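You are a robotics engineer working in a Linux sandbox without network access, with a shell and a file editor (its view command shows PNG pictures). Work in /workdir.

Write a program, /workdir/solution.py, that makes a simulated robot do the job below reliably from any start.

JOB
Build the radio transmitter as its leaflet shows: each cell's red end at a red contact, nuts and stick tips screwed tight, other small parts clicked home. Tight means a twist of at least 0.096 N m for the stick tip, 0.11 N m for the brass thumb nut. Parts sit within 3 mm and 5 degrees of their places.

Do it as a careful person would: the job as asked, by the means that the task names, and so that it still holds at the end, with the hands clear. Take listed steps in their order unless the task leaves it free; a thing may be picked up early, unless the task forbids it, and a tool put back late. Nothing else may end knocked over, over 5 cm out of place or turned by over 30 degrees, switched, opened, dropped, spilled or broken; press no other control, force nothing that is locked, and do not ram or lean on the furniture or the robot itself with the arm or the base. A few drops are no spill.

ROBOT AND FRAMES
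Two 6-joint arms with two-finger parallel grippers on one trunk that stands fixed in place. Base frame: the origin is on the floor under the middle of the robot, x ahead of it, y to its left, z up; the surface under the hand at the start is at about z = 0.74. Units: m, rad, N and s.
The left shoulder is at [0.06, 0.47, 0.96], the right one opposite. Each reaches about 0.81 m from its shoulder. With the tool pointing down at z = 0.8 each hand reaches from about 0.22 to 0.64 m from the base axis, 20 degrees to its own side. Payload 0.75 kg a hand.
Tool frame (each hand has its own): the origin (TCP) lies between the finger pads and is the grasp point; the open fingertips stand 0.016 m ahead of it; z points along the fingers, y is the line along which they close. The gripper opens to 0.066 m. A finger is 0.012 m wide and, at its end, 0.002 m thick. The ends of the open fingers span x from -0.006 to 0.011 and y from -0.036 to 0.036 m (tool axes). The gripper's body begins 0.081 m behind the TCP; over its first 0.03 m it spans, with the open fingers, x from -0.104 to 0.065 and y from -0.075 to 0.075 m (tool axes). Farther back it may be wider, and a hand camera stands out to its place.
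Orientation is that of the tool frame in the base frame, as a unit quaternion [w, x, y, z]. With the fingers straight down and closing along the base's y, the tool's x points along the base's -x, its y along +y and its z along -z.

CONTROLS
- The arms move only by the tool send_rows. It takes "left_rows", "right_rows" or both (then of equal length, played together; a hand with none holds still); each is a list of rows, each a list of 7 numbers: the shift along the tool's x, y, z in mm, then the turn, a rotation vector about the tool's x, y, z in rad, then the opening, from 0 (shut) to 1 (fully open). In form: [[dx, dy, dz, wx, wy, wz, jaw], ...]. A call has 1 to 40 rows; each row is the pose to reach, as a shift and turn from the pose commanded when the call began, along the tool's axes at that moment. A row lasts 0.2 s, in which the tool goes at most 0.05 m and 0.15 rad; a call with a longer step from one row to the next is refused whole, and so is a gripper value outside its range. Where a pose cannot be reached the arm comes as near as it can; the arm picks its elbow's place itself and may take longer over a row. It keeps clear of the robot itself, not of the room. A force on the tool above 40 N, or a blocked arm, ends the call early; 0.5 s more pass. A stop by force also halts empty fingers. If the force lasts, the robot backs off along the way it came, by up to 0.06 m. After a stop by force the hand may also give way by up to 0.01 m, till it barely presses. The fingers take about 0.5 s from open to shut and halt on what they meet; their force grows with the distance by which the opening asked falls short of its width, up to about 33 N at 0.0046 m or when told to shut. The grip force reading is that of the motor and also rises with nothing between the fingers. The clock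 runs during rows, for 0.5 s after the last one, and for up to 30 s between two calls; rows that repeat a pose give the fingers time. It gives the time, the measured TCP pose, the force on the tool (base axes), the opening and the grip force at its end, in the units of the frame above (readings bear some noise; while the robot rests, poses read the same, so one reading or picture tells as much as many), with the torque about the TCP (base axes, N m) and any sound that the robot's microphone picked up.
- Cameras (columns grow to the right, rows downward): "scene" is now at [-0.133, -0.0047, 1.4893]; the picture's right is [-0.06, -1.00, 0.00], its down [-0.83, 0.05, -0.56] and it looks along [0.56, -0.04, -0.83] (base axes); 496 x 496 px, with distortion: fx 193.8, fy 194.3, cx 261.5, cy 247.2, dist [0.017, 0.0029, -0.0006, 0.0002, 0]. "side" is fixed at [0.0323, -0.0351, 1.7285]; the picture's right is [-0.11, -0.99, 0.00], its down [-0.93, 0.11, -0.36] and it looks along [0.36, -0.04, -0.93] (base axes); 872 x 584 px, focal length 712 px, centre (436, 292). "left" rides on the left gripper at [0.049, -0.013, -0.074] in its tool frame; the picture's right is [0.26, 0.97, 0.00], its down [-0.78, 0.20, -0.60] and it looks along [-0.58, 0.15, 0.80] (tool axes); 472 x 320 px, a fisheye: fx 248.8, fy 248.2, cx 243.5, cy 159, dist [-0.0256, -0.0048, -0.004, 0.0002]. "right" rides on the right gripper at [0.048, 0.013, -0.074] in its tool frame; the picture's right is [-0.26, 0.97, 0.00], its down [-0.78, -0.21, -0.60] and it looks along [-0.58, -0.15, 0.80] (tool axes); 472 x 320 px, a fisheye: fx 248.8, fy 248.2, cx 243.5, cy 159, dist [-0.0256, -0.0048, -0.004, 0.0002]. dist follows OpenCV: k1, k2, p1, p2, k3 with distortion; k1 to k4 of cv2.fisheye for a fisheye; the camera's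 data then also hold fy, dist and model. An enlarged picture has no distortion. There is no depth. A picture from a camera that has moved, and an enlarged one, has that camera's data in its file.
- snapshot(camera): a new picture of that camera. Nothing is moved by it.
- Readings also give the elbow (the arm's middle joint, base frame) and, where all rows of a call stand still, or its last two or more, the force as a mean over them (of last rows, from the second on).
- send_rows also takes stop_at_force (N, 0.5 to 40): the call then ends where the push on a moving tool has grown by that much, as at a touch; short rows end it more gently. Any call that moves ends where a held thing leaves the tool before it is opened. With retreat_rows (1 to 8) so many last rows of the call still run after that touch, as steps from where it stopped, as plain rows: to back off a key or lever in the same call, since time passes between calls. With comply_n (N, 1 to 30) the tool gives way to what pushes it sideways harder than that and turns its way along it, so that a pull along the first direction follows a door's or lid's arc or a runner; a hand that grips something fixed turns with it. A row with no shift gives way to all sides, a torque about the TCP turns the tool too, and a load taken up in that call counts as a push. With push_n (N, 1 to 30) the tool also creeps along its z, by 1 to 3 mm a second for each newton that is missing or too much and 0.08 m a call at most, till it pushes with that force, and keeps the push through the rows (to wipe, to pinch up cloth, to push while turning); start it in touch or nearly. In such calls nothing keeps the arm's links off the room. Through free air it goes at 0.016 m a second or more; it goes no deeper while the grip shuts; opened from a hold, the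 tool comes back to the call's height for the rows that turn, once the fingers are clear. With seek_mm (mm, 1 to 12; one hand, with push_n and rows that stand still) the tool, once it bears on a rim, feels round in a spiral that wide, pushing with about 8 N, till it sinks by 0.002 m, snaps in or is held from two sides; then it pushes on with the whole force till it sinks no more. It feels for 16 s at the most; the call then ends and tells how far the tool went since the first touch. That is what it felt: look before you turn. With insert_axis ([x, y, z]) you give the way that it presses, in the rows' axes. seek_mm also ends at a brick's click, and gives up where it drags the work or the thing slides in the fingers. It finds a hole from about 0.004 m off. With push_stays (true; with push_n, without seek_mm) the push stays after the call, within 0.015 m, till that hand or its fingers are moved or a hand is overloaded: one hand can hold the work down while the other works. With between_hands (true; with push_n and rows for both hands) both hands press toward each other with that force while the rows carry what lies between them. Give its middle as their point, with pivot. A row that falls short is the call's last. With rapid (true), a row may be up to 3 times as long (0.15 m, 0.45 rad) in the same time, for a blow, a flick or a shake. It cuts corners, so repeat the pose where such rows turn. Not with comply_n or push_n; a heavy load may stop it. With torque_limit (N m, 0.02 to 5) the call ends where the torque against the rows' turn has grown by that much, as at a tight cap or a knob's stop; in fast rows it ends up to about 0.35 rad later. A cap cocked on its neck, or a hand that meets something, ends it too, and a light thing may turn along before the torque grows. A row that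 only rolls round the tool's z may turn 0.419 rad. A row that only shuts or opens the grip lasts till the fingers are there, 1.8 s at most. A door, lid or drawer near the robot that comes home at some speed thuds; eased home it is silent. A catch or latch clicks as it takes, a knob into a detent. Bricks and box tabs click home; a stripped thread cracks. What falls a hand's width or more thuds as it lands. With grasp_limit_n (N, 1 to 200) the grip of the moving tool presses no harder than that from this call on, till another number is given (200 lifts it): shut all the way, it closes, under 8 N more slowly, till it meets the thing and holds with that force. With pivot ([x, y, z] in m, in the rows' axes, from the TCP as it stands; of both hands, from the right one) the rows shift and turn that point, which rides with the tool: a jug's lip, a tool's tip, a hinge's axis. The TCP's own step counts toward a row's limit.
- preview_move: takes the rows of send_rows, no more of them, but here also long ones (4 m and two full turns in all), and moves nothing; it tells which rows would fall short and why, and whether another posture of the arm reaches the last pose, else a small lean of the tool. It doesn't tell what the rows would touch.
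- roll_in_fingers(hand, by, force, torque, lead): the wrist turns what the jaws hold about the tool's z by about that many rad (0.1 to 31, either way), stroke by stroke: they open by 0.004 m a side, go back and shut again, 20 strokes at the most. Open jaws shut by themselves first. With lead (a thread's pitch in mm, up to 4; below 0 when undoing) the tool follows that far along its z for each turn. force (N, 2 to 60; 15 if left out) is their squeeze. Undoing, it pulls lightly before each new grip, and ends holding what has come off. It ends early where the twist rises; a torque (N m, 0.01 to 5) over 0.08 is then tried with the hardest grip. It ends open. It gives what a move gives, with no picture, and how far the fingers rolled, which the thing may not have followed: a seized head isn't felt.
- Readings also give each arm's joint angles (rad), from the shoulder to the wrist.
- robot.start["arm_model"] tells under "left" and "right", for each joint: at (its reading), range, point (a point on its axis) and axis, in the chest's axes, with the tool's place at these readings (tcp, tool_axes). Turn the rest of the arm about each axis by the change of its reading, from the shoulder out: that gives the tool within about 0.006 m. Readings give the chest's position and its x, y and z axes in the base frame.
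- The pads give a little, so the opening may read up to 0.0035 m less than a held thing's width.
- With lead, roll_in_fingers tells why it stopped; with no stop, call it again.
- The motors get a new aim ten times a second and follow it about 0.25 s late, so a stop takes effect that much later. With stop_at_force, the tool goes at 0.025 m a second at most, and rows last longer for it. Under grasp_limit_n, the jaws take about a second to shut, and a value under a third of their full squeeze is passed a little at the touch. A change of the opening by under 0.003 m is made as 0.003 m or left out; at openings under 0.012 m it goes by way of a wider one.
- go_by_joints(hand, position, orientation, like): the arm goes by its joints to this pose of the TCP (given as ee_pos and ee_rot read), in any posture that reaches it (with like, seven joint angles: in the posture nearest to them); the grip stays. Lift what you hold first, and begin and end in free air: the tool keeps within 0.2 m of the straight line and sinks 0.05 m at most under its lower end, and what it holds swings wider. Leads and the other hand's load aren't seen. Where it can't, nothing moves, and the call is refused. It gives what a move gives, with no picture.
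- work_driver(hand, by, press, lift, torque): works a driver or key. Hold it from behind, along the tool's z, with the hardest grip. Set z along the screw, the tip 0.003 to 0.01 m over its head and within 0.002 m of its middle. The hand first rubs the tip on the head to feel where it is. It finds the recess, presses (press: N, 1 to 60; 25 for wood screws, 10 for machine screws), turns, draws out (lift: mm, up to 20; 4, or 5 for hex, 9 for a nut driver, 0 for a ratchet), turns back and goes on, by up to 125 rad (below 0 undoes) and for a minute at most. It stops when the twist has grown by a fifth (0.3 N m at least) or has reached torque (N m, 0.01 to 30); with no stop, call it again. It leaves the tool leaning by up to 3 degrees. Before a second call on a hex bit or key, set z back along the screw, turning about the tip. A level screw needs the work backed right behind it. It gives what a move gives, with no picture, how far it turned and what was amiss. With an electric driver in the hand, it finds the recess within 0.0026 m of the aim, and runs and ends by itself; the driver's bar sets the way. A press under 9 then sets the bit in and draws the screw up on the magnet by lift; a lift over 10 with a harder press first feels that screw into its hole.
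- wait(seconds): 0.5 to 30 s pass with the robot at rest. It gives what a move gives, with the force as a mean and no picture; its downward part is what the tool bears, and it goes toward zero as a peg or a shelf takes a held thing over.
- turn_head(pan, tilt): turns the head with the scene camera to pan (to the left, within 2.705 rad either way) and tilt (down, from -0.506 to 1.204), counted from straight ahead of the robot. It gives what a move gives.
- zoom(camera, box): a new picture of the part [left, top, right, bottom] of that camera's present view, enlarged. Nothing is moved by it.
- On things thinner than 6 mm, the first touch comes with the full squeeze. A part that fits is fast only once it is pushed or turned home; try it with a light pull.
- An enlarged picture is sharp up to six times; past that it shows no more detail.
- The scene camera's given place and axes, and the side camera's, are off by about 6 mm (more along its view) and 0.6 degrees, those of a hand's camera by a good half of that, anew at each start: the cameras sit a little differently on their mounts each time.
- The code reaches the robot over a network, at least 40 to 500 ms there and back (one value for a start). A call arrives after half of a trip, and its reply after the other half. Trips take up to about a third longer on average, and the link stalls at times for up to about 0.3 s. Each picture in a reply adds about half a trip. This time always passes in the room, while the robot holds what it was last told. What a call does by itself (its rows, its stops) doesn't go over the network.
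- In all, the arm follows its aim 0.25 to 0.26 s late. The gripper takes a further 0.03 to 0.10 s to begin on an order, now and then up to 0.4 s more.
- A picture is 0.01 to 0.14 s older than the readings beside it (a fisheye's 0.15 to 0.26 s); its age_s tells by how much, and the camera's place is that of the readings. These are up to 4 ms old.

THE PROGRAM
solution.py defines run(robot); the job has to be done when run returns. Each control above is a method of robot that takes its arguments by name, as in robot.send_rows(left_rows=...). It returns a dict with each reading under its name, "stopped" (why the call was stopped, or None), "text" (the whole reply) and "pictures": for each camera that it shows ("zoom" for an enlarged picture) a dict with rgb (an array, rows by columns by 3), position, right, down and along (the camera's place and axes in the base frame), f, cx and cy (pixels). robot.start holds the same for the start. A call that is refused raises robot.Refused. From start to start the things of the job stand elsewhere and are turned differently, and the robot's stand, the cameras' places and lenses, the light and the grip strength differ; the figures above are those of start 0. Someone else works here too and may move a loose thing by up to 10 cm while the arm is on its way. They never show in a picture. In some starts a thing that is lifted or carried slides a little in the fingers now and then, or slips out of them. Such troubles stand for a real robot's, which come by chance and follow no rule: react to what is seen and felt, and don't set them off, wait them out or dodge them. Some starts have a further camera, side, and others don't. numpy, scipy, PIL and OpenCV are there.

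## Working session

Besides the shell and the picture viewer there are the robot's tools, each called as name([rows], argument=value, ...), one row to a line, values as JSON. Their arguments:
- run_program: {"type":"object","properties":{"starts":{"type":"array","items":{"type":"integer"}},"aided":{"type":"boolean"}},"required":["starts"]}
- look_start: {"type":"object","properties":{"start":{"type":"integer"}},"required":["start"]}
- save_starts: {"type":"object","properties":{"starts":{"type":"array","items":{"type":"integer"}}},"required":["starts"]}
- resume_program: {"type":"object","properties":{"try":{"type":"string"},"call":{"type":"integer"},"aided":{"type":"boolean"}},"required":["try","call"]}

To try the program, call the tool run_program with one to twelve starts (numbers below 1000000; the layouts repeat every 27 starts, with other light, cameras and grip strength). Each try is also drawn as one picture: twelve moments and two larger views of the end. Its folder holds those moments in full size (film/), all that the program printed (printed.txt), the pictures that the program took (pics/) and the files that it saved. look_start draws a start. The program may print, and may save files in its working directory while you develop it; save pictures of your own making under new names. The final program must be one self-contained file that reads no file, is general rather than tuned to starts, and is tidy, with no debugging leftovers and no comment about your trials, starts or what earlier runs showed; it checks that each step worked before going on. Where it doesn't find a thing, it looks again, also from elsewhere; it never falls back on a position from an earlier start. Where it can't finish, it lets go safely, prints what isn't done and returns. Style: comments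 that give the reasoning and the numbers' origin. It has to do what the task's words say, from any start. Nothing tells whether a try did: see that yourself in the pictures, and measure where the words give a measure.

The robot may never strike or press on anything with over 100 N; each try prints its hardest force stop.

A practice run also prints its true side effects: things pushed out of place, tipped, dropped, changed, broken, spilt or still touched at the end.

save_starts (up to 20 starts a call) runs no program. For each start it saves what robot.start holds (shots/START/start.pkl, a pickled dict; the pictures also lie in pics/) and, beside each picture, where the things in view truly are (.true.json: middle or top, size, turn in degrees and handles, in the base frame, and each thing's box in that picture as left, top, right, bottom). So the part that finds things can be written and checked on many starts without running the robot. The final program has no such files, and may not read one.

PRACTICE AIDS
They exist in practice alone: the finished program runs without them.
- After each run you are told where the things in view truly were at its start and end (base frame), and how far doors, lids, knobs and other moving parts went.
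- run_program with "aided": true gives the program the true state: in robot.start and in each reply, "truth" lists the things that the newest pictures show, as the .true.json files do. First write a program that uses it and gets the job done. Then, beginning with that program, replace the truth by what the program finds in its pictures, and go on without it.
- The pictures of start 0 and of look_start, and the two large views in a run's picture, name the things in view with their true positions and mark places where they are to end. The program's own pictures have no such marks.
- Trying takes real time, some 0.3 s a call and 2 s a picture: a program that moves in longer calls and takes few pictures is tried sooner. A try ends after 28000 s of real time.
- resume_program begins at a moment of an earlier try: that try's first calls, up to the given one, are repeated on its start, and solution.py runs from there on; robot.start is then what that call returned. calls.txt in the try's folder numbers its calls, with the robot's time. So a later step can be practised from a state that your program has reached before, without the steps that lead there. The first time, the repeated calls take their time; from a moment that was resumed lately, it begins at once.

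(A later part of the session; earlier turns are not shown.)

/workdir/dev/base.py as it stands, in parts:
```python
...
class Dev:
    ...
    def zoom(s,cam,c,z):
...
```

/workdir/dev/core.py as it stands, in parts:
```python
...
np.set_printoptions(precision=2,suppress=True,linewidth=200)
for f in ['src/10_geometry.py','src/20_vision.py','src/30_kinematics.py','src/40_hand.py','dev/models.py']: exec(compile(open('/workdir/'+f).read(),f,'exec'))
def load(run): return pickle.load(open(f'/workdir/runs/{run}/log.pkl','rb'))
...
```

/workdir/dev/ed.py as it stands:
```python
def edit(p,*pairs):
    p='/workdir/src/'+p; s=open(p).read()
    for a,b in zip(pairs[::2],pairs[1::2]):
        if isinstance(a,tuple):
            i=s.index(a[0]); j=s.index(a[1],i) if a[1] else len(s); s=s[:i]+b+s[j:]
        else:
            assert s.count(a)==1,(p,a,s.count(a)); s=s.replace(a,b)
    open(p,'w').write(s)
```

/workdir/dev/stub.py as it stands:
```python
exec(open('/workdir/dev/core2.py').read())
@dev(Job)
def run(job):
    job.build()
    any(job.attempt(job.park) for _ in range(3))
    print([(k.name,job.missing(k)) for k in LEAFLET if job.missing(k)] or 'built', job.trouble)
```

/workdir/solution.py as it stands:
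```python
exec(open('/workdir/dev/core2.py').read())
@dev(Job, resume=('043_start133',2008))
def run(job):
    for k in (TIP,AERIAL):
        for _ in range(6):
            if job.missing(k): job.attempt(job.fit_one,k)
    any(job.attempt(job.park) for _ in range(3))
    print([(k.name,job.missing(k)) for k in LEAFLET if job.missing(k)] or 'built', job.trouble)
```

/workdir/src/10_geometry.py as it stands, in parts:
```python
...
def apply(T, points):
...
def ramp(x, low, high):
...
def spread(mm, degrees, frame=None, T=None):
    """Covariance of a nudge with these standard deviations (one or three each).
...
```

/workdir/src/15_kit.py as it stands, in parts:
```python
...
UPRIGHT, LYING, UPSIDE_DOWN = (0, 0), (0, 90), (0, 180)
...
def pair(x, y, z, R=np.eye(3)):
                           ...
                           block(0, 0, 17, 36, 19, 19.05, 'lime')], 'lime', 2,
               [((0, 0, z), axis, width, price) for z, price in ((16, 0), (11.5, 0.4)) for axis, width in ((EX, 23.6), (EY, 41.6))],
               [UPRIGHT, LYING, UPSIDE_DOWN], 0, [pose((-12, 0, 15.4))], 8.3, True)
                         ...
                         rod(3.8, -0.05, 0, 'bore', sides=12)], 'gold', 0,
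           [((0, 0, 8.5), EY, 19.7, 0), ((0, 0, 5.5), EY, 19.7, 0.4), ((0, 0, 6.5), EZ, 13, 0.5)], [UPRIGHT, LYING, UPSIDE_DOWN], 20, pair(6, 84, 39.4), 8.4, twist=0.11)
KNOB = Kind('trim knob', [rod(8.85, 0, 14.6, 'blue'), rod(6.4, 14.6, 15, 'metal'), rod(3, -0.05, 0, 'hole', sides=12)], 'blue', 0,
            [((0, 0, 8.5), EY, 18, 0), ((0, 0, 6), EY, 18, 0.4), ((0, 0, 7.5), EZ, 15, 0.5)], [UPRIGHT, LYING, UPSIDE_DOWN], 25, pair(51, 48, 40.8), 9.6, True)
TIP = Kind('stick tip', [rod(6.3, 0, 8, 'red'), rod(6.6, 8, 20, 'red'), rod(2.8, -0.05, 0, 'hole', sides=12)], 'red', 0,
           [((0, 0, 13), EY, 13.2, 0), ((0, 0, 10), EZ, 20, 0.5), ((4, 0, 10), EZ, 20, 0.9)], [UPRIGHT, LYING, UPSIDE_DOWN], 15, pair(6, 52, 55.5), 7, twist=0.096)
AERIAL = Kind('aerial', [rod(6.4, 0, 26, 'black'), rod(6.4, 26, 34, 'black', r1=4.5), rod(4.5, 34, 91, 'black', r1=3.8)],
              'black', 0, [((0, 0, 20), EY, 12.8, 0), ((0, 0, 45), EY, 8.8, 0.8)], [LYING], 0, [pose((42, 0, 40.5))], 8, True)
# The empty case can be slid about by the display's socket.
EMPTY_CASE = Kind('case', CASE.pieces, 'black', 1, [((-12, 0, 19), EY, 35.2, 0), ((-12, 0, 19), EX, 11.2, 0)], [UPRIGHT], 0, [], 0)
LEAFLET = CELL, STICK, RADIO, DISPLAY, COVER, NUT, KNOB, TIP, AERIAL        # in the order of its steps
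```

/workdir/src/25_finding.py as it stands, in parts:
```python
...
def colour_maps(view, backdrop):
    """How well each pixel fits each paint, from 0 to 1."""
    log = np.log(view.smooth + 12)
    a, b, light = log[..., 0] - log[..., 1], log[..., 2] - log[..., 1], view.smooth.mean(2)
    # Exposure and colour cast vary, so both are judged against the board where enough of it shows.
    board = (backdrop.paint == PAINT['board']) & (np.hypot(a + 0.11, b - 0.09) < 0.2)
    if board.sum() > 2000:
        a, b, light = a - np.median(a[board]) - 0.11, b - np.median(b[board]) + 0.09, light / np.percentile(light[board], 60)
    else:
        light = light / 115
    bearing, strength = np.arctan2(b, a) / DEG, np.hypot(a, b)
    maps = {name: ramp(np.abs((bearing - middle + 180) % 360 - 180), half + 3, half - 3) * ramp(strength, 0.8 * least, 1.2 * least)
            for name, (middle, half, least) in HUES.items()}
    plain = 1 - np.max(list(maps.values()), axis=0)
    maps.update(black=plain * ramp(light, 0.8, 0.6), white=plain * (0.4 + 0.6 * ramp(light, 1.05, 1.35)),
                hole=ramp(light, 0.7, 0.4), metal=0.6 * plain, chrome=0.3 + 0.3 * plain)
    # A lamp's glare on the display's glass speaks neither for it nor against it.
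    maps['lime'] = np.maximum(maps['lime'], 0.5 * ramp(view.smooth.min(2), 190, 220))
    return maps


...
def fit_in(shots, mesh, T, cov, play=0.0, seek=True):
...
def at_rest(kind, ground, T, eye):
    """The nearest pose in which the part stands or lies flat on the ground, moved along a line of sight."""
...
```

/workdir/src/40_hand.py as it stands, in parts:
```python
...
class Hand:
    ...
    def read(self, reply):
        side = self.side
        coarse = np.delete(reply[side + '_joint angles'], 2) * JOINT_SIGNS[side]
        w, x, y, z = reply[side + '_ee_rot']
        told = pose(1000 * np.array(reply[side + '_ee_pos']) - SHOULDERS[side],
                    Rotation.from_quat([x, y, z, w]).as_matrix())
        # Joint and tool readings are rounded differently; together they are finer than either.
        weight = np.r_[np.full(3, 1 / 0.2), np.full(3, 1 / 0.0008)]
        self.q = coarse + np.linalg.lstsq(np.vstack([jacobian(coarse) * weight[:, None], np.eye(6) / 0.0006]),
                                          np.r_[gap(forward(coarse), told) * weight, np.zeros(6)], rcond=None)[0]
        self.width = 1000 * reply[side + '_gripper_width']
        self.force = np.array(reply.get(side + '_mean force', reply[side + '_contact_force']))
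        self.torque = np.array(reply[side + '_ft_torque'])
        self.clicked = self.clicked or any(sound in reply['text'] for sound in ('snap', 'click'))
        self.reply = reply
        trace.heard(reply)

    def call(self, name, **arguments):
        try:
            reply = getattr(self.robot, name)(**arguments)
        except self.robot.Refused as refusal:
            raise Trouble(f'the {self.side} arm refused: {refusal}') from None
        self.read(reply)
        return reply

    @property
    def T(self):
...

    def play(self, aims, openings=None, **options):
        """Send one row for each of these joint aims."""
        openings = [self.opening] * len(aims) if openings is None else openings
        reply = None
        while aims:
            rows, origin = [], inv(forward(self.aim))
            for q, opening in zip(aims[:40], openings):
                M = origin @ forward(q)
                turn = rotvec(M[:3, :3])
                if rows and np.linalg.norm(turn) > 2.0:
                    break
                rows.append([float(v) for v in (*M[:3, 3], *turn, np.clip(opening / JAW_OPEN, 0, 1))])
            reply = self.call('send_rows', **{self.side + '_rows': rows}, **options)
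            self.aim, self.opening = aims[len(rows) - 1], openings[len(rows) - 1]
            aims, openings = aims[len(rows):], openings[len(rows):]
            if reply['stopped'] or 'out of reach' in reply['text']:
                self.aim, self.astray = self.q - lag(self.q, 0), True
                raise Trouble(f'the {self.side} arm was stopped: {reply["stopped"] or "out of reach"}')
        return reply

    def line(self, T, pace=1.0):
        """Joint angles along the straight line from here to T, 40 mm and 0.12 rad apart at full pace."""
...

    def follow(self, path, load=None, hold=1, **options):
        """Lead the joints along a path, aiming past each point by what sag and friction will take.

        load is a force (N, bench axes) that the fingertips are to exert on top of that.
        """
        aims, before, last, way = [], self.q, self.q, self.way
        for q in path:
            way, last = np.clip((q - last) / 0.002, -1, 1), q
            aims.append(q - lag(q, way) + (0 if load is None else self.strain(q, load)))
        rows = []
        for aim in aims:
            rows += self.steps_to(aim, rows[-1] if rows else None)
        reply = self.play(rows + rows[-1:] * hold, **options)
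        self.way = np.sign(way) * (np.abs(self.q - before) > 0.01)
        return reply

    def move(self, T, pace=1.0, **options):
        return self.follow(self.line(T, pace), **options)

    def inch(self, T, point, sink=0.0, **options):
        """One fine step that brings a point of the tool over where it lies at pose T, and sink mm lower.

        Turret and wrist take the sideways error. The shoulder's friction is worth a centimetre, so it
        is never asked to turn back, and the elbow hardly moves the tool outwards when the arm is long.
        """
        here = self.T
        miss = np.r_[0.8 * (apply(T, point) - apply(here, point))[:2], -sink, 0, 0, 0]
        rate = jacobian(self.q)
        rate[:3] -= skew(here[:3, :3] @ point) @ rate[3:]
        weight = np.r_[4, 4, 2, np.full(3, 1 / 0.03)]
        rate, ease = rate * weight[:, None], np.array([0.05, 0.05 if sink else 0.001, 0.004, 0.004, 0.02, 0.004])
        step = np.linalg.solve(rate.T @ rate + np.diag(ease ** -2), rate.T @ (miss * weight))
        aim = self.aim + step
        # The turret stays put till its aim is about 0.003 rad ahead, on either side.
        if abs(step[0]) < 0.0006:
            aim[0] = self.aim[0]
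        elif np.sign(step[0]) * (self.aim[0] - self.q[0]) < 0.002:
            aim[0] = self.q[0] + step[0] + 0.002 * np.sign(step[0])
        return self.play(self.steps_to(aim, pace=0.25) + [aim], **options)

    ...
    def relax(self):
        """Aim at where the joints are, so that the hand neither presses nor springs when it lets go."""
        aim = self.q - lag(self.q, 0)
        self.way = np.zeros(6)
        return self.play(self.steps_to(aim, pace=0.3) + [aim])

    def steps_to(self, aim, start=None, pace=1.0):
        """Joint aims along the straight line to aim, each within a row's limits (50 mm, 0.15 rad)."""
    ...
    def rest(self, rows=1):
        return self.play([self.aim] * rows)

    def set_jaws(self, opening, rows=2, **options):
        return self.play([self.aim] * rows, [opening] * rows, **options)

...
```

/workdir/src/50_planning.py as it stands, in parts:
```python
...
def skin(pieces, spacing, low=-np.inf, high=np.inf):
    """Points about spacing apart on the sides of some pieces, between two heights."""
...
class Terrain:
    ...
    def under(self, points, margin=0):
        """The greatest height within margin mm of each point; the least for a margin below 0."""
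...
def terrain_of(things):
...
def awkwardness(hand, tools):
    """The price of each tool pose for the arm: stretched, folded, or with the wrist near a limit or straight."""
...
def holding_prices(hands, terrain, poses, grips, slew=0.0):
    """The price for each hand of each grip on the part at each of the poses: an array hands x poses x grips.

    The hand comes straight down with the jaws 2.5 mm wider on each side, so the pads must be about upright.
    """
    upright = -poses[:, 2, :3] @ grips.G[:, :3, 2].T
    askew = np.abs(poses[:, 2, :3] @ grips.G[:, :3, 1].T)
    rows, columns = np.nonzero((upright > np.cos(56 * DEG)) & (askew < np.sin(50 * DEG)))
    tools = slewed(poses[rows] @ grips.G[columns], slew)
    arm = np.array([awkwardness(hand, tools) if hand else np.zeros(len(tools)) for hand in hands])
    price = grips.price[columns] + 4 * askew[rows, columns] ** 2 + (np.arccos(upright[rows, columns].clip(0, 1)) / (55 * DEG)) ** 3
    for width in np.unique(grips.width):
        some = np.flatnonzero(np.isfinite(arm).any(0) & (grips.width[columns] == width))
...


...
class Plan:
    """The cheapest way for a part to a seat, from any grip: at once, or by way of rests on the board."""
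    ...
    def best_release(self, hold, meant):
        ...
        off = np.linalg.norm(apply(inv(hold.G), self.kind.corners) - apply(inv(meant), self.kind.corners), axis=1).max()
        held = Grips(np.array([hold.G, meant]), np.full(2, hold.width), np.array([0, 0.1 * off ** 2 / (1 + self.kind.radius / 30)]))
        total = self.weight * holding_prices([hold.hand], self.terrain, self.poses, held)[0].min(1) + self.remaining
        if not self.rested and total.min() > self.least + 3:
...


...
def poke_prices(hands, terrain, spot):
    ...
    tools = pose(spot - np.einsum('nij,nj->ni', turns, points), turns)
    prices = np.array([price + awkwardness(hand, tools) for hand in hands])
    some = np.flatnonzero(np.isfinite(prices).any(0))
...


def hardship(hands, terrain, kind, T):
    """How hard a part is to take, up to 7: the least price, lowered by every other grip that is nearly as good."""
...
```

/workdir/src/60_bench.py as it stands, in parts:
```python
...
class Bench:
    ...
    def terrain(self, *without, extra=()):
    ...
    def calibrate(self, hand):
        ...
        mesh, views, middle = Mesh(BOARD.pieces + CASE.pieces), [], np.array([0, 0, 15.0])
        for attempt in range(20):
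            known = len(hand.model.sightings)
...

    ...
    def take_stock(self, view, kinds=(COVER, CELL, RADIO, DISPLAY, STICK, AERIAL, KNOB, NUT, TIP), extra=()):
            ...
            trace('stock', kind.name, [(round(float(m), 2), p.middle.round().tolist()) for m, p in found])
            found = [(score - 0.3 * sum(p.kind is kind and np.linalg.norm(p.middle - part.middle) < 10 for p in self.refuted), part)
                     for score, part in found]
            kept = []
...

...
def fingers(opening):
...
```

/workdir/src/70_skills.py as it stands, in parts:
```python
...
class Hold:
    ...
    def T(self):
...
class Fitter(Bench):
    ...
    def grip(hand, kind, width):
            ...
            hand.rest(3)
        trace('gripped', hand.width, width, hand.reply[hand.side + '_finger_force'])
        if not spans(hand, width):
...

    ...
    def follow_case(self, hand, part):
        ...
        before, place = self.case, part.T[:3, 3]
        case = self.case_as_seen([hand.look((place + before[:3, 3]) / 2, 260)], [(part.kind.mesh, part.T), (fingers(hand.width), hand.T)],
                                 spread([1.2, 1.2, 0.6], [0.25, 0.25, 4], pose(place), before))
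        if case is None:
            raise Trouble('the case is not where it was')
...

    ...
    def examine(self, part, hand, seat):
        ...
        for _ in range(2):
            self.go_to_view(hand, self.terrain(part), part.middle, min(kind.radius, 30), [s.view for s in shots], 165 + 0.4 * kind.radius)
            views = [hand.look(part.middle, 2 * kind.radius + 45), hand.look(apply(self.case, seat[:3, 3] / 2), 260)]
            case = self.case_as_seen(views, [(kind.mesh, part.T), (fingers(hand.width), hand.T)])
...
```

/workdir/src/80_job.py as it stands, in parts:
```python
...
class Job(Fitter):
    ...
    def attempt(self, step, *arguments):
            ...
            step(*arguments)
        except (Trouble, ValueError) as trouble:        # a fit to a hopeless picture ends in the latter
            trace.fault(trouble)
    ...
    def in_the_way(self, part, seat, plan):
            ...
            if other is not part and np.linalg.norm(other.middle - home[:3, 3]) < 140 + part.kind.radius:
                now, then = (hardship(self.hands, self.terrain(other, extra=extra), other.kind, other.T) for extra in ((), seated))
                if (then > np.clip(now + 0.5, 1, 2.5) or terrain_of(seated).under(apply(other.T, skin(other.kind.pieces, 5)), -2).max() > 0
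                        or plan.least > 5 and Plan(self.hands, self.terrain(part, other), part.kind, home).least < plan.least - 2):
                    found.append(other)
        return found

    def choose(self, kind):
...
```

View /tmp/m.png

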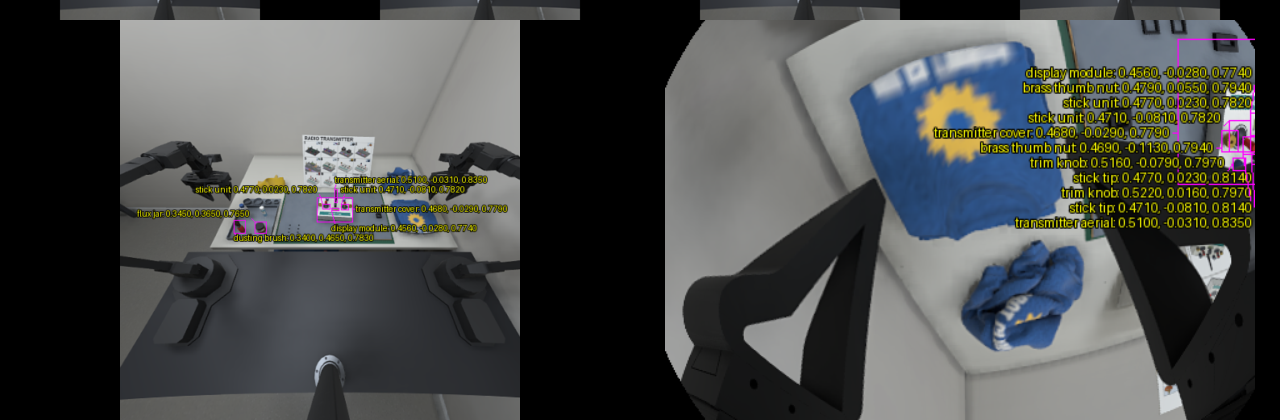

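```bash
cd /workdir; cp dev/stub.py solution.py; python3 - <<'E'
exec(open('dev/ed.py').read())
edit('40_hand.py',
"        self.reply = reply\n","",
"def play(self, aims, openings=None, **options):","def play(self, aims, openings=None):",
"        reply = None\n","",
"**{self.side + '_rows': rows}, **options)","**{self.side + '_rows': rows})",
"""or "out of reach"}')\n        return reply\n""","""or "out of reach"}')\n""",
"def follow(self, path, load=None, hold=1, **options):","def follow(self, path, load=None, hold=1):",
"        reply = self.play(rows + rows[-1:] * hold, **options)","        self.play(rows + rows[-1:] * hold)",
"> 0.01)\n        return reply\n","> 0.01)\n",
"    def move(self, T, pace=1.0, **options):\n        return self.follow(self.line(T, pace), **options)","    def move(self, T, pace=1.0, load=None, hold=1):\n        self.follow(self.line(T, pace), load, hold)",
"def inch(self, T, point, sink=0.0, **options):","def inch(self, T, point, sink=0.0):",
"        return self.play(self.steps_to(aim, pace=0.25) + [aim], **options)","        self.play(self.steps_to(aim, pace=0.25) + [aim])",
"        return self.play(self.steps_to(aim, pace=0.3) + [aim])","        self.play(self.steps_to(aim, pace=0.3) + [aim])",
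"        return self.play([self.aim] * rows)\n","        self.play([self.aim] * rows)\n",
"    def set_jaws(self, opening, rows=2, **options):\n        return self.play([self.aim] * rows, [opening] * rows, **options)","    def set_jaws(self, opening, rows=2):\n        self.play([self.aim] * rows, [opening] * rows)",
"        aims, before, last, way = [], self.q, self.q, self.way\n","        aims, before, last, way = [], self.q, self.q, self.way\n",
)
edit('70_skills.py',", hand.reply[hand.side + '_finger_force'])",")")
edit('50_planning.py',"awkwardness(hand, tools) if hand else np.zeros(len(tools)) for hand in hands","awkwardness(hand, tools) for hand in hands")
edit('80_job.py',"except (Trouble, ValueError) as trouble:        # a fit to a hopeless picture ends in the latter","except (Trouble, self.robot.Refused, ValueError) as trouble:     # the last: a fit to a hopeless picture")
edit('15_kit.py',"""           [((0, 0, 8.5), EY, 19.7, 0), ((0, 0, 5.5), EY, 19.7, 0.4), ((0, 0, 6.5), EZ, 13, 0.5)], [UPRIGHT, LYING, UPSIDE_DOWN], 20, pair(6, 84, 39.4), 8.4, twist=0.11)""",
"""           [((0, 0, 8.5), EY, 19.7, 0), ((0, 0, 5.5), EY, 19.7, 0.4), ((0, 0, 6.5), EZ, 13, 0.5)],
           [UPRIGHT, LYING, UPSIDE_DOWN], 20, pair(6, 84, 39.4), 8.4, twist=0.11)""",
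"""((0, 0, 7.5), EZ, 15, 0.5)], [UPRIGHT""","""((0, 0, 7.5), EZ, 15, 0.5)],
            [UPRIGHT""",
"""((4, 0, 10), EZ, 20, 0.9)], [UPRIGHT""","""((4, 0, 10), EZ, 20, 0.9)],
           [UPRIGHT""")
E
cat > dev/build.py <<'E'
"""src/*.py -> final.py, without the tracing."""
import ast,glob,re,sys
parts=[]
for f in sorted(glob.glob('/workdir/src/*.py')):
    s=open(f).read(); lines=s.split('\n'); drop=set()
    for n in ast.walk(ast.parse(s)):
        if isinstance(n,ast.Expr) and isinstance(n.value,ast.Call):
            fn=n.value.func
            if isinstance(fn,ast.Name) and fn.id=='trace' or isinstance(fn,ast.Attribute) and isinstance(fn.value,ast.Name) and fn.value.id=='trace':
                drop|=set(range(n.lineno-1,n.end_lineno))
    parts.append('\n'.join(l for k,l in enumerate(lines) if k not in drop).strip('\n'))
out='\n\n\n'.join(parts)+'\n'
assert 'trace' not in out
open('/workdir/final.py','w').write(out); tree=ast.parse(out)
# unused names
for fn in ast.walk(tree):
    if isinstance(fn,ast.FunctionDef):
        st={n.id for n in ast.walk(fn) if isinstance(n,ast.Name) and isinstance(n.ctx,ast.Store)}|{a.arg for a in fn.args.args}
        ld={n.id for n in ast.walk(fn) if isinstance(n,ast.Name) and isinstance(n.ctx,ast.Load)}
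        if st-ld-{'_','self'}: print('unused in',fn.name,st-ld-{'_','self'})
words=re.findall(r'\w+',out)
for n in ast.walk(tree):
    names=[n.name] if isinstance(n,(ast.FunctionDef,ast.ClassDef)) else [n.attr] if isinstance(n,ast.Attribute) and isinstance(n.ctx,ast.Store) else [n.id] if isinstance(n,ast.Name) and isinstance(n.ctx,ast.Store) and n.id.isupper() else []
    for m in names:
        if words.count(m)<2 and m not in('run',): print('once',m)
L=out.split('\n'); print(len(L),'lines; longest',max(map(len,L)),'; over 130:',sum(len(l)>130 for l in L))
for k,l in enumerate(L):
    if len(l)>130: print(k+1,len(l),l.strip()[:60])
E
python3 dev/build.py; grep -n -i "trial\|start\b.*#\|#.*start\|#.*run\b\|debug" final.py | cut -c1-160
```

```text
unused in calibrate {'attempt'}
2449 lines; longest 139 ; over 130: 12
316 132 [((0, 0, z), axis, width, price) for z, price in ((16, 0), (
333 131 EMPTY_CASE = Kind('case', CASE.pieces, 'black', 1, [((-12, 0
645 131 maps = {name: ramp(np.abs((bearing - middle + 180) % 360 - 1
1421 131 price = grips.price[columns] + 4 * askew[rows, columns] ** 2
1525 132 held = Grips(np.array([hold.G, meant]), np.full(2, hold.widt
1714 131 picture = self.robot.zoom(camera='scene', box=[float(v) for 
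1801 132 found = [(score - 0.3 * sum(p.kind is kind and np.linalg.nor
2159 138 case = self.case_as_seen([hand.look((place + before[:3, 3]) 
2219 138 self.go_to_view(hand, self.terrain(part), part.middle, min(k
2327 131 now, then = (hardship(self.hands, self.terrain(other, extra=
2328 139 if (then > np.clip(now + 0.5, 1, 2.5) or terrain_of(seated).
2329 131 or plan.least > 5 and Plan(self.hands, self.terrain(part, ot
767:        jolt[:, 0], jolt[:, :10, 2:5] = 0, 0            # half of the trials only slide and spin on the level
857:    trials, found = [(T, spread(size, np.degrees(1.3 * size / kind.radius)), 0)], []
860:        trials.append((at_rest(kind, ground, T, shots[0].view.T[:3, 3]),
862:    for start, cov, bonus in trials:
888:# The arm's geometry (robot.start["arm_model"], turned back to all joints at zero), in the frame
1794:                trials = [(spot, None) for spot in colour_spots(view, shot.maps, shot.backdrop, ground, kind)[:wanted + 3]]
1795:                for spot, guess in trials + [(apply(AERIAL_HOLDER, kind.middle), AERIAL_HOLDER)] * (kind is AERIAL):
```

```bash
cd /workdir; python3 - <<'E'
exec(open('dev/ed.py').read())
edit('15_kit.py',
"[((0, 0, z), axis, width, price) for z, price in ((16, 0), (11.5, 0.4)) for axis, width in ((EX, 23.6), (EY, 41.6))],",
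"[((0, 0, z), axis, width, price)\n                for z, price in ((16, 0), (11.5, 0.4)) for axis, width in ((EX, 23.6), (EY, 41.6))],",
"((-12, 0, 19), EX, 11.2, 0)], [UPRIGHT], 0, [], 0)","((-12, 0, 19), EX, 11.2, 0)],\n                  [UPRIGHT], 0, [], 0)")
edit('25_finding.py',
"half + 3, half - 3) * ramp(strength, 0.8 * least, 1.2 * least)\n            for name,","half + 3, half - 3)\n            * ramp(strength, 0.8 * least, 1.2 * least) for name,",
"# half of the trials only slide","# half of the jolts only slide",
"    trials, found = [(T,","    guesses, found = [(T,",
"        trials.append((at_rest(kind, ground, T, shots[0].view.T[:3, 3]),\n                       spread(","        guesses.append((at_rest(kind, ground, T, shots[0].view.T[:3, 3]),\n                        spread(",
"    for start, cov, bonus in trials:\n        fit = fit_in(shots, kind.mesh, start,","    for guess, cov, bonus in guesses:\n        fit = fit_in(shots, kind.mesh, guess,")
edit('50_planning.py',
"    price = grips.price[columns] + 4 * askew[rows, columns] ** 2 + (np.arccos(upright[rows, columns].clip(0, 1)) / (55 * DEG)) ** 3\n",
"    slant = np.arccos(upright[rows, columns].clip(0, 1))\n    price = grips.price[columns] + 4 * askew[rows, columns] ** 2 + (slant / (55 * DEG)) ** 3\n",
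"np.full(2, hold.width), np.array([0, 0.1","np.full(2, hold.width),\n                     np.array([0, 0.1")
edit('60_bench.py',
"        picture = self.robot.zoom(camera='scene', box=","        picture = self.robot.zoom(camera='scene',\n                                  box=",
"for attempt in range(20):","for _ in range(20):",
"trials = [(spot, None)","leads = [(spot, None)","in trials + [","in leads + [",
"""            found = [(score - 0.3 * sum(p.kind is kind and np.linalg.norm(p.middle - part.middle) < 10 for p in self.refuted), part)
                     for score, part in found]""",
"""            refuted = [part.middle for part in self.refuted if part.kind is kind]
            found = [(score - 0.3 * sum(np.linalg.norm(part.middle - p) < 10 for p in refuted), part) for score, part in found]""")
edit('70_skills.py',
"""260)], [(part.kind.mesh, part.T), (fingers(hand.width), hand.T)],
""","""260)],
                                 [(part.kind.mesh, part.T), (fingers(hand.width), hand.T)],
""",
"min(kind.radius, 30), [s.view for s in shots], 165 + 0.4 * kind.radius)","min(kind.radius, 30), [s.view for s in shots],\n                            165 + 0.4 * kind.radius)")
edit('80_job.py',
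"""                now, then = (hardship(self.hands, self.terrain(other, extra=extra), other.kind, other.T) for extra in ((), seated))
                if (then > np.clip(now + 0.5, 1, 2.5) or terrain_of(seated).under(apply(other.T, skin(other.kind.pieces, 5)), -2).max() > 0
                        or plan.least > 5 and Plan(self.hands, self.terrain(part, other), part.kind, home).least < plan.least - 2):
""","""                now, then = (hardship(self.hands, self.terrain(other, extra=extra), other.kind, other.T)
                             for extra in ((), seated))
                covered = terrain_of(seated).under(apply(other.T, skin(other.kind.pieces, 5)), -2).max() > 0
                freed = Plan(self.hands, self.terrain(part, other), part.kind, home) if plan.least > 5 else plan
                if covered or freed.least < plan.least - 2 or then > np.clip(now + 0.5, 1, 2.5):
""")
E
python3 dev/build.py; python3 -c "
import time; t=time.time(); exec(open('final.py').read()); print('ok',time.time()-t)"; cp final.py solution.py
```

```text
2458 lines; longest 130 ; over 130: 0
ok 0.45658206939697266
```

```bash
cd /workdir; cp dev/stub.py solution.py
```

```text
(no output)
```

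run_program(starts=[136,135,140,160,175,165])

```text
start 136: the program ran to its end; ended at 3881 s after 2357 calls; force stops 0; side effects: none; picture: runs/045_start136/film.png
truly, at the start (base frame, m): stick unit middle [0.595, -0.07, 0.776], turned -98.0 degrees; stick unit middle [0.592, -0.288, 0.776], turned -64.0 degrees; transmitter cover middle [0.51, 0.185, 0.773], turned 0.0 degrees; lithium cell middle [0.286, 0.205, 0.757], turned 4.0 degrees; stick tip middle [0.32, -0.17, 0.758], turned -90.0 degrees; trim knob middle [0.594, -0.137, 0.756], turned -74.0 degrees; brass thumb nut middle [0.34, -0.299, 0.754], turned -76.0 degrees; lithium cell middle [0.331, 0.087, 0.757], turned -3.0 degrees; stick tip middle [0.431, -0.189, 0.755], turned 29.0 degrees; trim knob middle [0.571, -0.22, 0.756], turned -157.0 degrees; brass thumb nut middle [0.475, -0.287, 0.754], turned -162.0 degrees; display module middle [0.357, -0.219, 0.757], turned 34.0 degrees; radio module middle [0.513, -0.147, 0.76], turned 124.0 degrees; transmitter aerial middle [0.435, -0.275, 0.794], turned -90.0 degrees; folded club t-shirt middle [0.43, -0.468, 0.771], turned -89.0 degrees; folded club t-shirt middle [0.438, -0.463, 0.75], turned -91.0 degrees
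truly, at the end (base frame, m): stick unit middle [0.474, 0.032, 0.782], turned 95.0 degrees; stick unit middle [0.485, -0.071, 0.782], turned 95.0 degrees; transmitter cover middle [0.473, -0.019, 0.779], turned -84.0 degrees; lithium cell middle [0.434, -0.065, 0.766], turned -84.0 degrees; stick tip middle [0.485, -0.071, 0.814], turned -146.0 degrees; trim knob middle [0.529, -0.062, 0.797], turned -93.0 degrees; brass thumb nut middle [0.471, 0.064, 0.794], turned -91.0 degrees; lithium cell middle [0.425, 0.016, 0.766], turned -84.0 degrees; stick tip middle [0.474, 0.032, 0.814], turned 177.0 degrees; trim knob middle [0.519, 0.033, 0.797], turned -53.0 degrees; brass thumb nut middle [0.488, -0.103, 0.794], turned 80.0 degrees; display module middle [0.461, -0.021, 0.774], turned -84.0 degrees; radio module middle [0.515, -0.016, 0.776], turned 96.0 degrees; transmitter aerial middle [0.515, -0.016, 0.835], turned -1.0 degrees; dusting brush middle [0.34, 0.465, 0.783], turned -90.0 degrees; alcohol bottle middle [0.445, 0.47, 0.788], turned -90.0 degrees
built None
calls 2357 real 1905 s

start 135: the program ran to its end; ended at 4065 s after 2685 calls; force stops 0; side effects: none; picture: runs/045_start135/film.png
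truly, at the start (base frame, m): stick unit middle [0.496, -0.273, 0.776], turned -136.0 degrees; stick unit middle [0.566, -0.212, 0.776], turned -177.0 degrees; transmitter cover middle [0.51, 0.185, 0.773], turned 0.0 degrees; lithium cell middle [0.337, 0.114, 0.757], turned -77.0 degrees; stick tip middle [0.349, -0.157, 0.754], turned 111.0 degrees; trim knob middle [0.584, 0.046, 0.756], turned 93.0 degrees; brass thumb nut middle [0.297, -0.303, 0.754], turned -154.0 degrees; lithium cell middle [0.372, 0.259, 0.757], turned 41.0 degrees; stick tip middle [0.32, -0.215, 0.758], turned -90.0 degrees; trim knob middle [0.527, -0.156, 0.756], turned -172.0 degrees; brass thumb nut middle [0.37, -0.265, 0.754], turned -90.0 degrees; display module middle [0.273, -0.13, 0.754], turned 31.0 degrees; radio module middle [0.587, -0.104, 0.76], turned -40.0 degrees; transmitter aerial middle [0.435, -0.275, 0.794], turned -90.0 degrees; grey project board middle [0.455, -0.02, 0.75], turned -90.0 degrees; folded club t-shirt middle [0.43, -0.468, 0.771], turned -89.0 degrees
truly, at the end (base frame, m): stick unit middle [0.477, -0.086, 0.782], turned -180.0 degrees; stick unit middle [0.475, 0.018, 0.782], turned 0.0 degrees; transmitter cover middle [0.47, -0.033, 0.779], turned -89.0 degrees; lithium cell middle [0.427, -0.076, 0.766], turned -89.0 degrees; stick tip middle [0.475, 0.018, 0.814], turned -166.0 degrees; trim knob middle [0.52, 0.015, 0.797], turned 79.0 degrees; brass thumb nut middle [0.474, 0.05, 0.794], turned -176.0 degrees; lithium cell middle [0.425, 0.006, 0.766], turned -89.0 degrees; stick tip middle [0.477, -0.086, 0.814], turned -5.0 degrees; trim knob middle [0.522, -0.081, 0.797], turned 153.0 degrees; brass thumb nut middle [0.478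, -0.118, 0.794], turned 122.0 degrees; display module middle [0.458, -0.034, 0.774], turned -89.0 degrees; radio module middle [0.512, -0.033, 0.776], turned -89.0 degrees; transmitter aerial middle [0.512, -0.033, 0.835], turned -146.0 degrees; dusting brush middle [0.34, 0.465, 0.783], turned -90.0 degrees; alcohol bottle middle [0.445, 0.47, 0.788], turned -90.0 degrees
built the aerial has slipped
calls 2685 real 2006 s

start 140: the program ran to its end; ended at 1162 s after 792 calls; force stops 0; side effects: none; picture: runs/045_start140/film.png
truly, at the start (base frame, m): stick unit middle [0.367, -0.138, 0.776], turned -87.0 degrees; stick unit middle [0.593, -0.294, 0.776], turned 115.0 degrees; transmitter cover middle [0.51, 0.185, 0.773], turned 0.0 degrees; lithium cell middle [0.322, 0.115, 0.757], turned -3.0 degrees; stick tip middle [0.421, -0.141, 0.755], turned 28.0 degrees; trim knob middle [0.31, 0.069, 0.756], turned 84.0 degrees; brass thumb nut middle [0.308, -0.27, 0.754], turned 20.0 degrees; lithium cell middle [0.36, 0.195, 0.757], turned 90.0 degrees; stick tip middle [0.288, -0.205, 0.755], turned -176.0 degrees; trim knob middle [0.31, -0.141, 0.756], turned 174.0 degrees; brass thumb nut middle [0.473, -0.247, 0.754], turned 21.0 degrees; display module middle [0.293, -0.039, 0.757], turned 89.0 degrees; radio module middle [0.534, -0.201, 0.76], turned -3.0 degrees; transmitter aerial middle [0.435, -0.275, 0.794], turned -90.0 degrees; grey project board middle [0.455, -0.02, 0.75], turned -90.0 degrees; transmitter case middle [0.485, -0.02, 0.773], turned -90.0 degrees
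truly, at the end (base frame, m): stick unit middle [0.487, 0.032, 0.782], turned -89.0 degrees; stick unit middle [0.489, -0.072, 0.782], turned -89.0 degrees; transmitter cover middle [0.476, -0.018, 0.79], turned -88.0 degrees; lithium cell middle [0.437, 0.02, 0.766], turned -90.0 degrees; stick tip middle [0.421, -0.143, 0.754], turned -64.0 degrees; trim knob middle [0.31, 0.069, 0.756], turned 84.0 degrees; brass thumb nut middle [0.308, -0.27, 0.754], turned 20.0 degrees; lithium cell middle [0.438, -0.062, 0.766], turned -89.0 degrees; stick tip middle [0.288, -0.207, 0.754], turned -89.0 degrees; trim knob middle [0.31, -0.141, 0.756], turned 174.0 degrees; brass thumb nut middle [0.473, -0.247, 0.754], turned 21.0 degrees; display module middle [0.47, -0.02, 0.774], turned -89.0 degrees; radio module middle [0.524, -0.02, 0.776], turned 90.0 degrees; transmitter aerial middle [0.435, -0.275, 0.794], turned -90.0 degrees; dusting brush middle [0.34, 0.465, 0.783], turned -90.0 degrees; alcohol bottle middle [0.445, 0.47, 0.788], turned -90.0 degrees
[('cover', 1), ('thumb nut', 2), ('trim knob', 2), ('stick tip', 2), ('aerial', 1)] the case is not where it was
calls 792 real 539 s

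start 160: the program ran to its end; ended at 3994 s after 2480 calls; force stops 0; side effects: none; picture: runs/045_start160/film.png
truly, at the start (base frame, m): stick unit middle [0.544, -0.155, 0.776], turned 178.0 degrees; stick unit middle [0.601, -0.249, 0.776], turned 174.0 degrees; transmitter cover middle [0.472, 0.181, 0.773], turned 4.0 degrees; lithium cell middle [0.315, 0.195, 0.757], turned -90.0 degrees; stick tip middle [0.276, -0.174, 0.746], turned -176.0 degrees; trim knob middle [0.287, 0.131, 0.756], turned 13.0 degrees; brass thumb nut middle [0.272, -0.249, 0.75], turned 89.0 degrees; lithium cell middle [0.332, 0.07, 0.757], turned -159.0 degrees; stick tip middle [0.32, -0.215, 0.758], turned -90.0 degrees; trim knob middle [0.498, -0.282, 0.756], turned 133.0 degrees; brass thumb nut middle [0.39, -0.27, 0.754], turned 141.0 degrees; display module middle [0.339, -0.268, 0.757], turned 151.0 degrees; radio module middle [0.599, -0.064, 0.76], turned 161.0 degrees; transmitter aerial middle [0.435, -0.275, 0.794], turned -90.0 degrees; grey project board middle [0.455, -0.02, 0.75], turned -90.0 degrees; transmitter case middle [0.485, -0.02, 0.773], turned -90.0 degrees
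truly, at the end (base frame, m): stick unit middle [0.473, -0.088, 0.782], turned 177.0 degrees; stick unit middle [0.477, 0.016, 0.782], turned 87.0 degrees; transmitter cover middle [0.469, -0.036, 0.779], turned -92.0 degrees; lithium cell middle [0.423, -0.075, 0.766], turned -92.0 degrees; stick tip middle [0.477, 0.016, 0.814], turned 180.0 degrees; trim knob middle [0.522, 0.01, 0.797], turned 22.0 degrees; brass thumb nut middle [0.478, 0.048, 0.794], turned 87.0 degrees; lithium cell middle [0.427, 0.007, 0.766], turned -92.0 degrees; stick tip middle [0.473, -0.088, 0.814], turned 163.0 degrees; trim knob middle [0.518, -0.086, 0.797], turned 9.0 degrees; brass thumb nut middle [0.472, -0.12, 0.794], turned -161.0 degrees; display module middle [0.457, -0.035, 0.774], turned -92.0 degrees; radio module middle [0.511, -0.038, 0.776], turned -92.0 degrees; transmitter aerial middle [0.511, -0.038, 0.835], turned -146.0 degrees; dusting brush middle [0.34, 0.465, 0.783], turned -90.0 degrees; flux jar middle [0.345, 0.365, 0.765], turned -90.0 degrees
built the left arm was stopped: stopped in row 4 (left hand): the held thing left the tool; the commanded pose is now the measured one
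calls 2480 real 1982 s

start 175: the program ran to its end; ended at 4281 s after 2672 calls; force stops 0; side effects: none; picture: runs/045_start175/film.png
truly, at the start (base frame, m): stick unit middle [0.556, -0.162, 0.776], turned -93.0 degrees; stick unit middle [0.467, -0.217, 0.776], turned -24.0 degrees; transmitter cover middle [0.51, 0.185, 0.773], turned 0.0 degrees; lithium cell middle [0.315, 0.195, 0.757], turned -90.0 degrees; stick tip middle [0.275, -0.112, 0.746], turned 160.0 degrees; trim knob middle [0.31, 0.084, 0.756], turned -26.0 degrees; brass thumb nut middle [0.29, -0.31, 0.754], turned 151.0 degrees; lithium cell middle [0.346, 0.117, 0.757], turned -88.0 degrees; stick tip middle [0.34, -0.151, 0.754], turned 101.0 degrees; trim knob middle [0.506, -0.158, 0.756], turned -177.0 degrees; brass thumb nut middle [0.405, -0.22, 0.754], turned 112.0 degrees; display module middle [0.592, 0.01, 0.757], turned 155.0 degrees; radio module middle [0.278, -0.16, 0.759], turned 131.0 degrees; transmitter aerial middle [0.435, -0.275, 0.794], turned -90.0 degrees; folded club t-shirt middle [0.43, -0.468, 0.771], turned -89.0 degrees; grey project board middle [0.455, -0.02, 0.75], turned -90.0 degrees
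truly, at the end (base frame, m): stick unit middle [0.493, 0.002, 0.782], turned 176.0 degrees; stick unit middle [0.486, -0.101, 0.782], turned 85.0 degrees; transmitter cover middle [0.483, -0.049, 0.779], turned -94.0 degrees; lithium cell middle [0.437, -0.087, 0.766], turned -93.0 degrees; stick tip middle [0.493, 0.002, 0.814], turned 102.0 degrees; trim knob middle [0.531, -0.1, 0.797], turned -76.0 degrees; brass thumb nut middle [0.495, 0.034, 0.794], turned 116.0 degrees; lithium cell middle [0.442, -0.005, 0.766], turned -94.0 degrees; stick tip middle [0.486, -0.101, 0.814], turned -131.0 degrees; trim knob middle [0.537, -0.004, 0.797], turned 142.0 degrees; brass thumb nut middle [0.484, -0.133, 0.794], turned -148.0 degrees; display module middle [0.471, -0.048, 0.773], turned 86.0 degrees; radio module middle [0.525, -0.052, 0.776], turned 86.0 degrees; transmitter aerial middle [0.525, -0.052, 0.835], turned -127.0 degrees; dusting brush middle [0.34, 0.465, 0.783], turned -90.0 degrees; flux jar middle [0.345, 0.365, 0.765], turned -90.0 degrees
built the display is not where it seemed to be
calls 2672 real 2096 s

start 165: the program ran to its end; ended at 5120 s after 3076 calls; force stops 0; side effects: none; picture: runs/045_start165/film.png
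truly, at the start (base frame, m): stick unit middle [0.68, -0.185, 0.776], turned -85.0 degrees; stick unit middle [0.68, -0.267, 0.776], turned -94.0 degrees; transmitter cover middle [0.61, 0.185, 0.773], turned 0.0 degrees; lithium cell middle [0.412, 0.129, 0.757], turned 81.0 degrees; stick tip middle [0.398, -0.124, 0.755], turned -110.0 degrees; trim knob middle [0.399, -0.174, 0.756], turned -180.0 degrees; brass thumb nut middle [0.433, -0.293, 0.754], turned -91.0 degrees; lithium cell middle [0.428, 0.254, 0.757], turned 124.0 degrees; stick tip middle [0.452, -0.195, 0.755], turned 155.0 degrees; trim knob middle [0.631, -0.247, 0.756], turned -15.0 degrees; brass thumb nut middle [0.48, -0.304, 0.754], turned 93.0 degrees; display module middle [0.463, 0.124, 0.757], turned -112.0 degrees; radio module middle [0.543, -0.342, 0.761], turned 175.0 degrees; transmitter aerial middle [0.535, -0.275, 0.794], turned -90.0 degrees; grey project board middle [0.555, -0.02, 0.75], turned -90.0 degrees; transmitter case middle [0.585, -0.02, 0.773], turned -90.0 degrees
truly, at the end (base frame, m): stick unit middle [0.527, -0.105, 0.782], turned -17.0 degrees; stick unit middle [0.556, -0.006, 0.782], turned 163.0 degrees; transmitter cover middle [0.536, -0.054, 0.779], turned -106.0 degrees; lithium cell middle [0.482, -0.081, 0.767], turned -107.0 degrees; stick tip middle [0.556, -0.006, 0.814], turned -133.0 degrees; trim knob middle [0.598, -0.022, 0.797], turned -126.0 degrees; brass thumb nut middle [0.518, -0.136, 0.794], turned -39.0 degrees; lithium cell middle [0.505, -0.002, 0.767], turned -106.0 degrees; stick tip middle [0.527, -0.105, 0.814], turned -177.0 degrees; trim knob middle [0.571, -0.114, 0.797], turned -47.0 degrees; brass thumb nut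 middle [0.565, 0.025, 0.794], turned 173.0 degrees; display module middle [0.524, -0.051, 0.774], turned -106.0 degrees; radio module middle [0.576, -0.066, 0.776], turned 73.0 degrees; transmitter aerial middle [0.576, -0.066, 0.835], turned -33.0 degrees; dusting brush middle [0.44, 0.465, 0.783], turned -90.0 degrees; flux jar middle [0.445, 0.365, 0.765], turned -90.0 degrees
built the radio module is not where it seemed to be
calls 3076 real 2368 s
```

```bash
cd /workdir; awk '$1>=590' runs/045_start140/trace.txt | cut -c1-190 | grep -v "^.... settled" | head -75
```

```text
 592 last look cover 0.98 560 0.54 [-0.3   0.27 -0.18] [-0.13 -0.02 -0.1 ]
 597 gripped 21.30 22.00
 600 in hand cover 0.94 0.94 604 [-0.82 -0.32  0.23  0.32 -0.07 -0.44]
 600 release 0.95 True [-3.68 -0.37  5.5 ] [0. 0. 1.] [ 0.   -0.49 -0.87]
 602    >> heard: thud
 602    >> stopped in row 5 (left hand): the held thing left the tool; the commanded pose is now the measured one
 602 !! TROUBLE Trouble the left arm was stopped: stopped in row 5 (left hand): the held thing left the tool; the commanded pose is now the measured one @ play:186 < follow:207 < travel:74 <
 612 overview case 0.78 [ 0.24  0.08  0.05  0.   -0.   -0.  ]
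 612 == state cover 404s
 612 options [(1.1, [30, 184, 25], 0, 0)]
 615 case 0.82 700 [ 0.31  0.21 -0.04] [-0.    0.22 -0.09]
 623 measure cover 2 1.76 1.76 [ 30.96 184.07  24.86] [0. 0. 1.]
 623 grip 1.00 left [ 19.48 192.    50.86] [ 0.55  0.14 -0.82] 22.00
 630 last look cover 0.96 556 0.59 [-0.11  0.42 -0.37] [-0.06 -0.11 -0.1 ]
 637 gripped 21.30 22.00
 640 in hand cover 0.89 0.89 612 [-0.93  0.26 -0.03  0.16 -0.   -0.42]
 640 release 0.67 True [-3.22 -0.4   5.5 ] [0. 0. 1.] [ 0.01 -0.56 -0.83]
 647 in hand cover 0.94 0.95 587 [-0.08  0.11  6.54 -0.34  0.28  0.87]
 647 release 0.65 True [-3.22 -0.4   5.5 ] [0. 0. 1.] [ 0.01 -0.57 -0.82]
 650    >> stopped in row 1 (left hand): the held thing left the tool; the commanded pose is now the measured one
 650 !! TROUBLE Trouble the left arm was stopped: stopped in row 1 (left hand): the held thing left the tool; the commanded pose is now the measured one @ play:186 < follow:207 < move:211 < 
 659 overview case 0.24 [-0.01 -0.31  0.   -0.    0.    0.01]
 659 == state cover 435s
 659 options [(0.6, [-9, 2, 41], 0, 0)]
 663 case 0.18 700 [-0.27 -0.45 -0.32] [0.02 0.03 0.07]
 663 !! TROUBLE Trouble the case is not where it was @ measure_case:206 < carry:125 < fit_one:201 < attempt:16
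 672 overview case 0.24 [-0.05 -0.19 -0.    0.    0.    0.01]
 672 == state cover 444s
 672 options [(0.7, [-9, 2, 41], 0, 0)]
 675 case 0.15 700 [-0.25 -0.27  0.11] [-0.    0.04  0.02]
 675 !! TROUBLE Trouble the case is not where it was @ measure_case:206 < carry:125 < fit_one:201 < attempt:16
 683 overview case 0.23 [-0.06 -0.2   0.   -0.    0.    0.01]
 683 == state cover 453s
 683 options [(0.6, [-9, 2, 41], 0, 0)]
 686 case 0.17 700 [ 0.02  0.08 -0.08] [-0.02  0.03 -0.07]
 686 !! TROUBLE Trouble the case is not where it was @ measure_case:206 < carry:125 < fit_one:201 < attempt:16
 694 overview case 0.22 [-0.12 -0.2   0.   -0.    0.    0.01]
 694 == state cover 461s
 694 options [(0.6, [-9, 2, 41], 0, 0)]
 697 case 0.17 700 [-0.06  0.1   0.07] [0.   0.01 0.13]
 697 !! TROUBLE Trouble the case is not where it was @ measure_case:206 < carry:125 < fit_one:201 < attempt:16
 705 overview case 0.23 [ 0.01 -0.22  0.   -0.    0.    0.01]
 705 == state cover 468s
 705 options [(0.6, [-9, 2, 41], 0, 0)]
 708 case 0.17 700 [ 0.39  0.16 -0.17] [0.01 0.01 0.02]
 708 !! TROUBLE Trouble the case is not where it was @ measure_case:206 < carry:125 < fit_one:201 < attempt:16
 716 overview case 0.24 [-0.04 -0.2  -0.   -0.    0.    0.01]
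 716 == state cover 477s
 716 options [(0.6, [-9, 2, 41], 0, 0)]
 719 case 0.19 700 [-0.04  0.38 -0.17] [0.02 0.02 0.17]
 719 !! TROUBLE Trouble the case is not where it was @ measure_case:206 < carry:125 < fit_one:201 < attempt:16
 727 overview case 0.24 [-0.08 -0.26  0.   -0.    0.    0.01]
 727 == state cover 486s
 727 options [(0.6, [-9, 2, 41], 0, 0)]
 730 case 0.21 700 [ 0.26 -0.06 -0.12] [-0.    0.04  0.05]
 730 !! TROUBLE Trouble the case is not where it was @ measure_case:206 < carry:125 < fit_one:201 < attempt:16
 738 overview case 0.23 [-0.01 -0.19  0.   -0.    0.    0.01]
 738 == state cover 495s
 738 options [(0.5, [-9, 2, 41], 0, 0)]
 741 case 0.19 700 [ 0.06  0.01 -0.01] [-0.01  0.04 -0.01]
 741 !! TROUBLE Trouble the case is not where it was @ measure_case:206 < carry:125 < fit_one:201 < attempt:16
 749 overview case 0.22 [ 0.48 -0.26 -0.    0.    0.    0.  ]
 749 == state cover 503s
 749 options [(0.7, [-9, 2, 41], 0, 0)]
 752 case 0.19 700 [ 0.17  0.16 -0.15] [0.   0.03 0.03]
 752 !! TROUBLE Trouble the case is not where it was @ measure_case:206 < carry:125 < fit_one:201 < attempt:16
 760 overview case 0.24 [-0.04 -0.29  0.   -0.    0.    0.01]
 760 == state cover 513s
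 760 options [(0.6, [-9, 2, 41], 0, 0)]
 763 case 0.15 700 [-2.03  0.25 -0.03] [0.   0.02 2.  ]
 763 !! TROUBLE Trouble the case is not where it was @ measure_case:206 < carry:125 < fit_one:201 < attempt:16
 771 overview case 0.23 [ 0.15 -0.15  0.    0.    0.    0.01]
 771 == state cover 523s
 771 options [(0.6, [-9, 2, 41], 0, 0)]
 775 case 0.18 700 [-0.23 -0.11 -0.26] [0.03 0.02 0.01]
```

```bash
cd /workdir; python3 - <<'E'
import glob,re,collections
import numpy as np
st=collections.defaultdict(lambda:[0,0,0]); per={}
for f in sorted(glob.glob('runs/04[0-5]_*/trace.txt')):
    kind=None; ev=[]
    for l in open(f):
        m=re.match(r'\s*(\d+) last look (.*?) [\d.]+ \d+',l)
        if m: kind=m[2]
        m=re.match(r'\s*(\d+) in hand (.*?) [\d.]+ [\d.]+ \d+ \[(.*)\]',l)
        if re.match(r'\s*\d+ gripped',l): first=True
        if m:
            v=np.array(m[3].split(),float)
            if first: st[m[2]][0]+=1; first=False
            if np.linalg.norm(v[:3])>2.5: st[m[2]][1]+=1; ev.append('%s~%.0f'%(m[2].split()[-1][:4],np.linalg.norm(v[:3])))
        if 'TROUBLE' in l and ('left the tool' in l or 'slipped' in l): st[kind][2]+=1; ev.append(kind.split()[-1][:4]+'!')
    per[f[5:17]]=ev
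for k,v in st.items(): print(k,v)
for k,v in per.items():
    if v: print(k,*v)
E
```

```text
cell [88, 2, 3]
stick unit [90, 5, 1]
radio module [64, 3, 1]
display [35, 4, 0]
trim knob [61, 1, 1]
cover [29, 5, 2]
thumb nut [76, 1, 2]
stick tip [93, 1, 1]
aerial [26, 2, 1]
040_start115 cell!
040_start126 modu~3
041_start116 unit~5
041_start142 unit! unit~6 modu~4 disp~4 disp~3
041_start151 nut~3
042_start119 aeri~5 aeri~5
042_start122 unit~6 cove~5 nut!
042_start123 nut!
042_start125 cell~3 unit~6
043_start128 disp~3 tip!
043_start130 cove~5
043_start133 unit~3 cove~6
043_start150 modu!
043_start152 cove~4
045_start135 cell! modu~3 disp~14 aeri!
045_start140 cell~4 cove! cove~7 cove!
045_start160 knob! knob~3
045_start165 cell!
045_start175 tip~5
```

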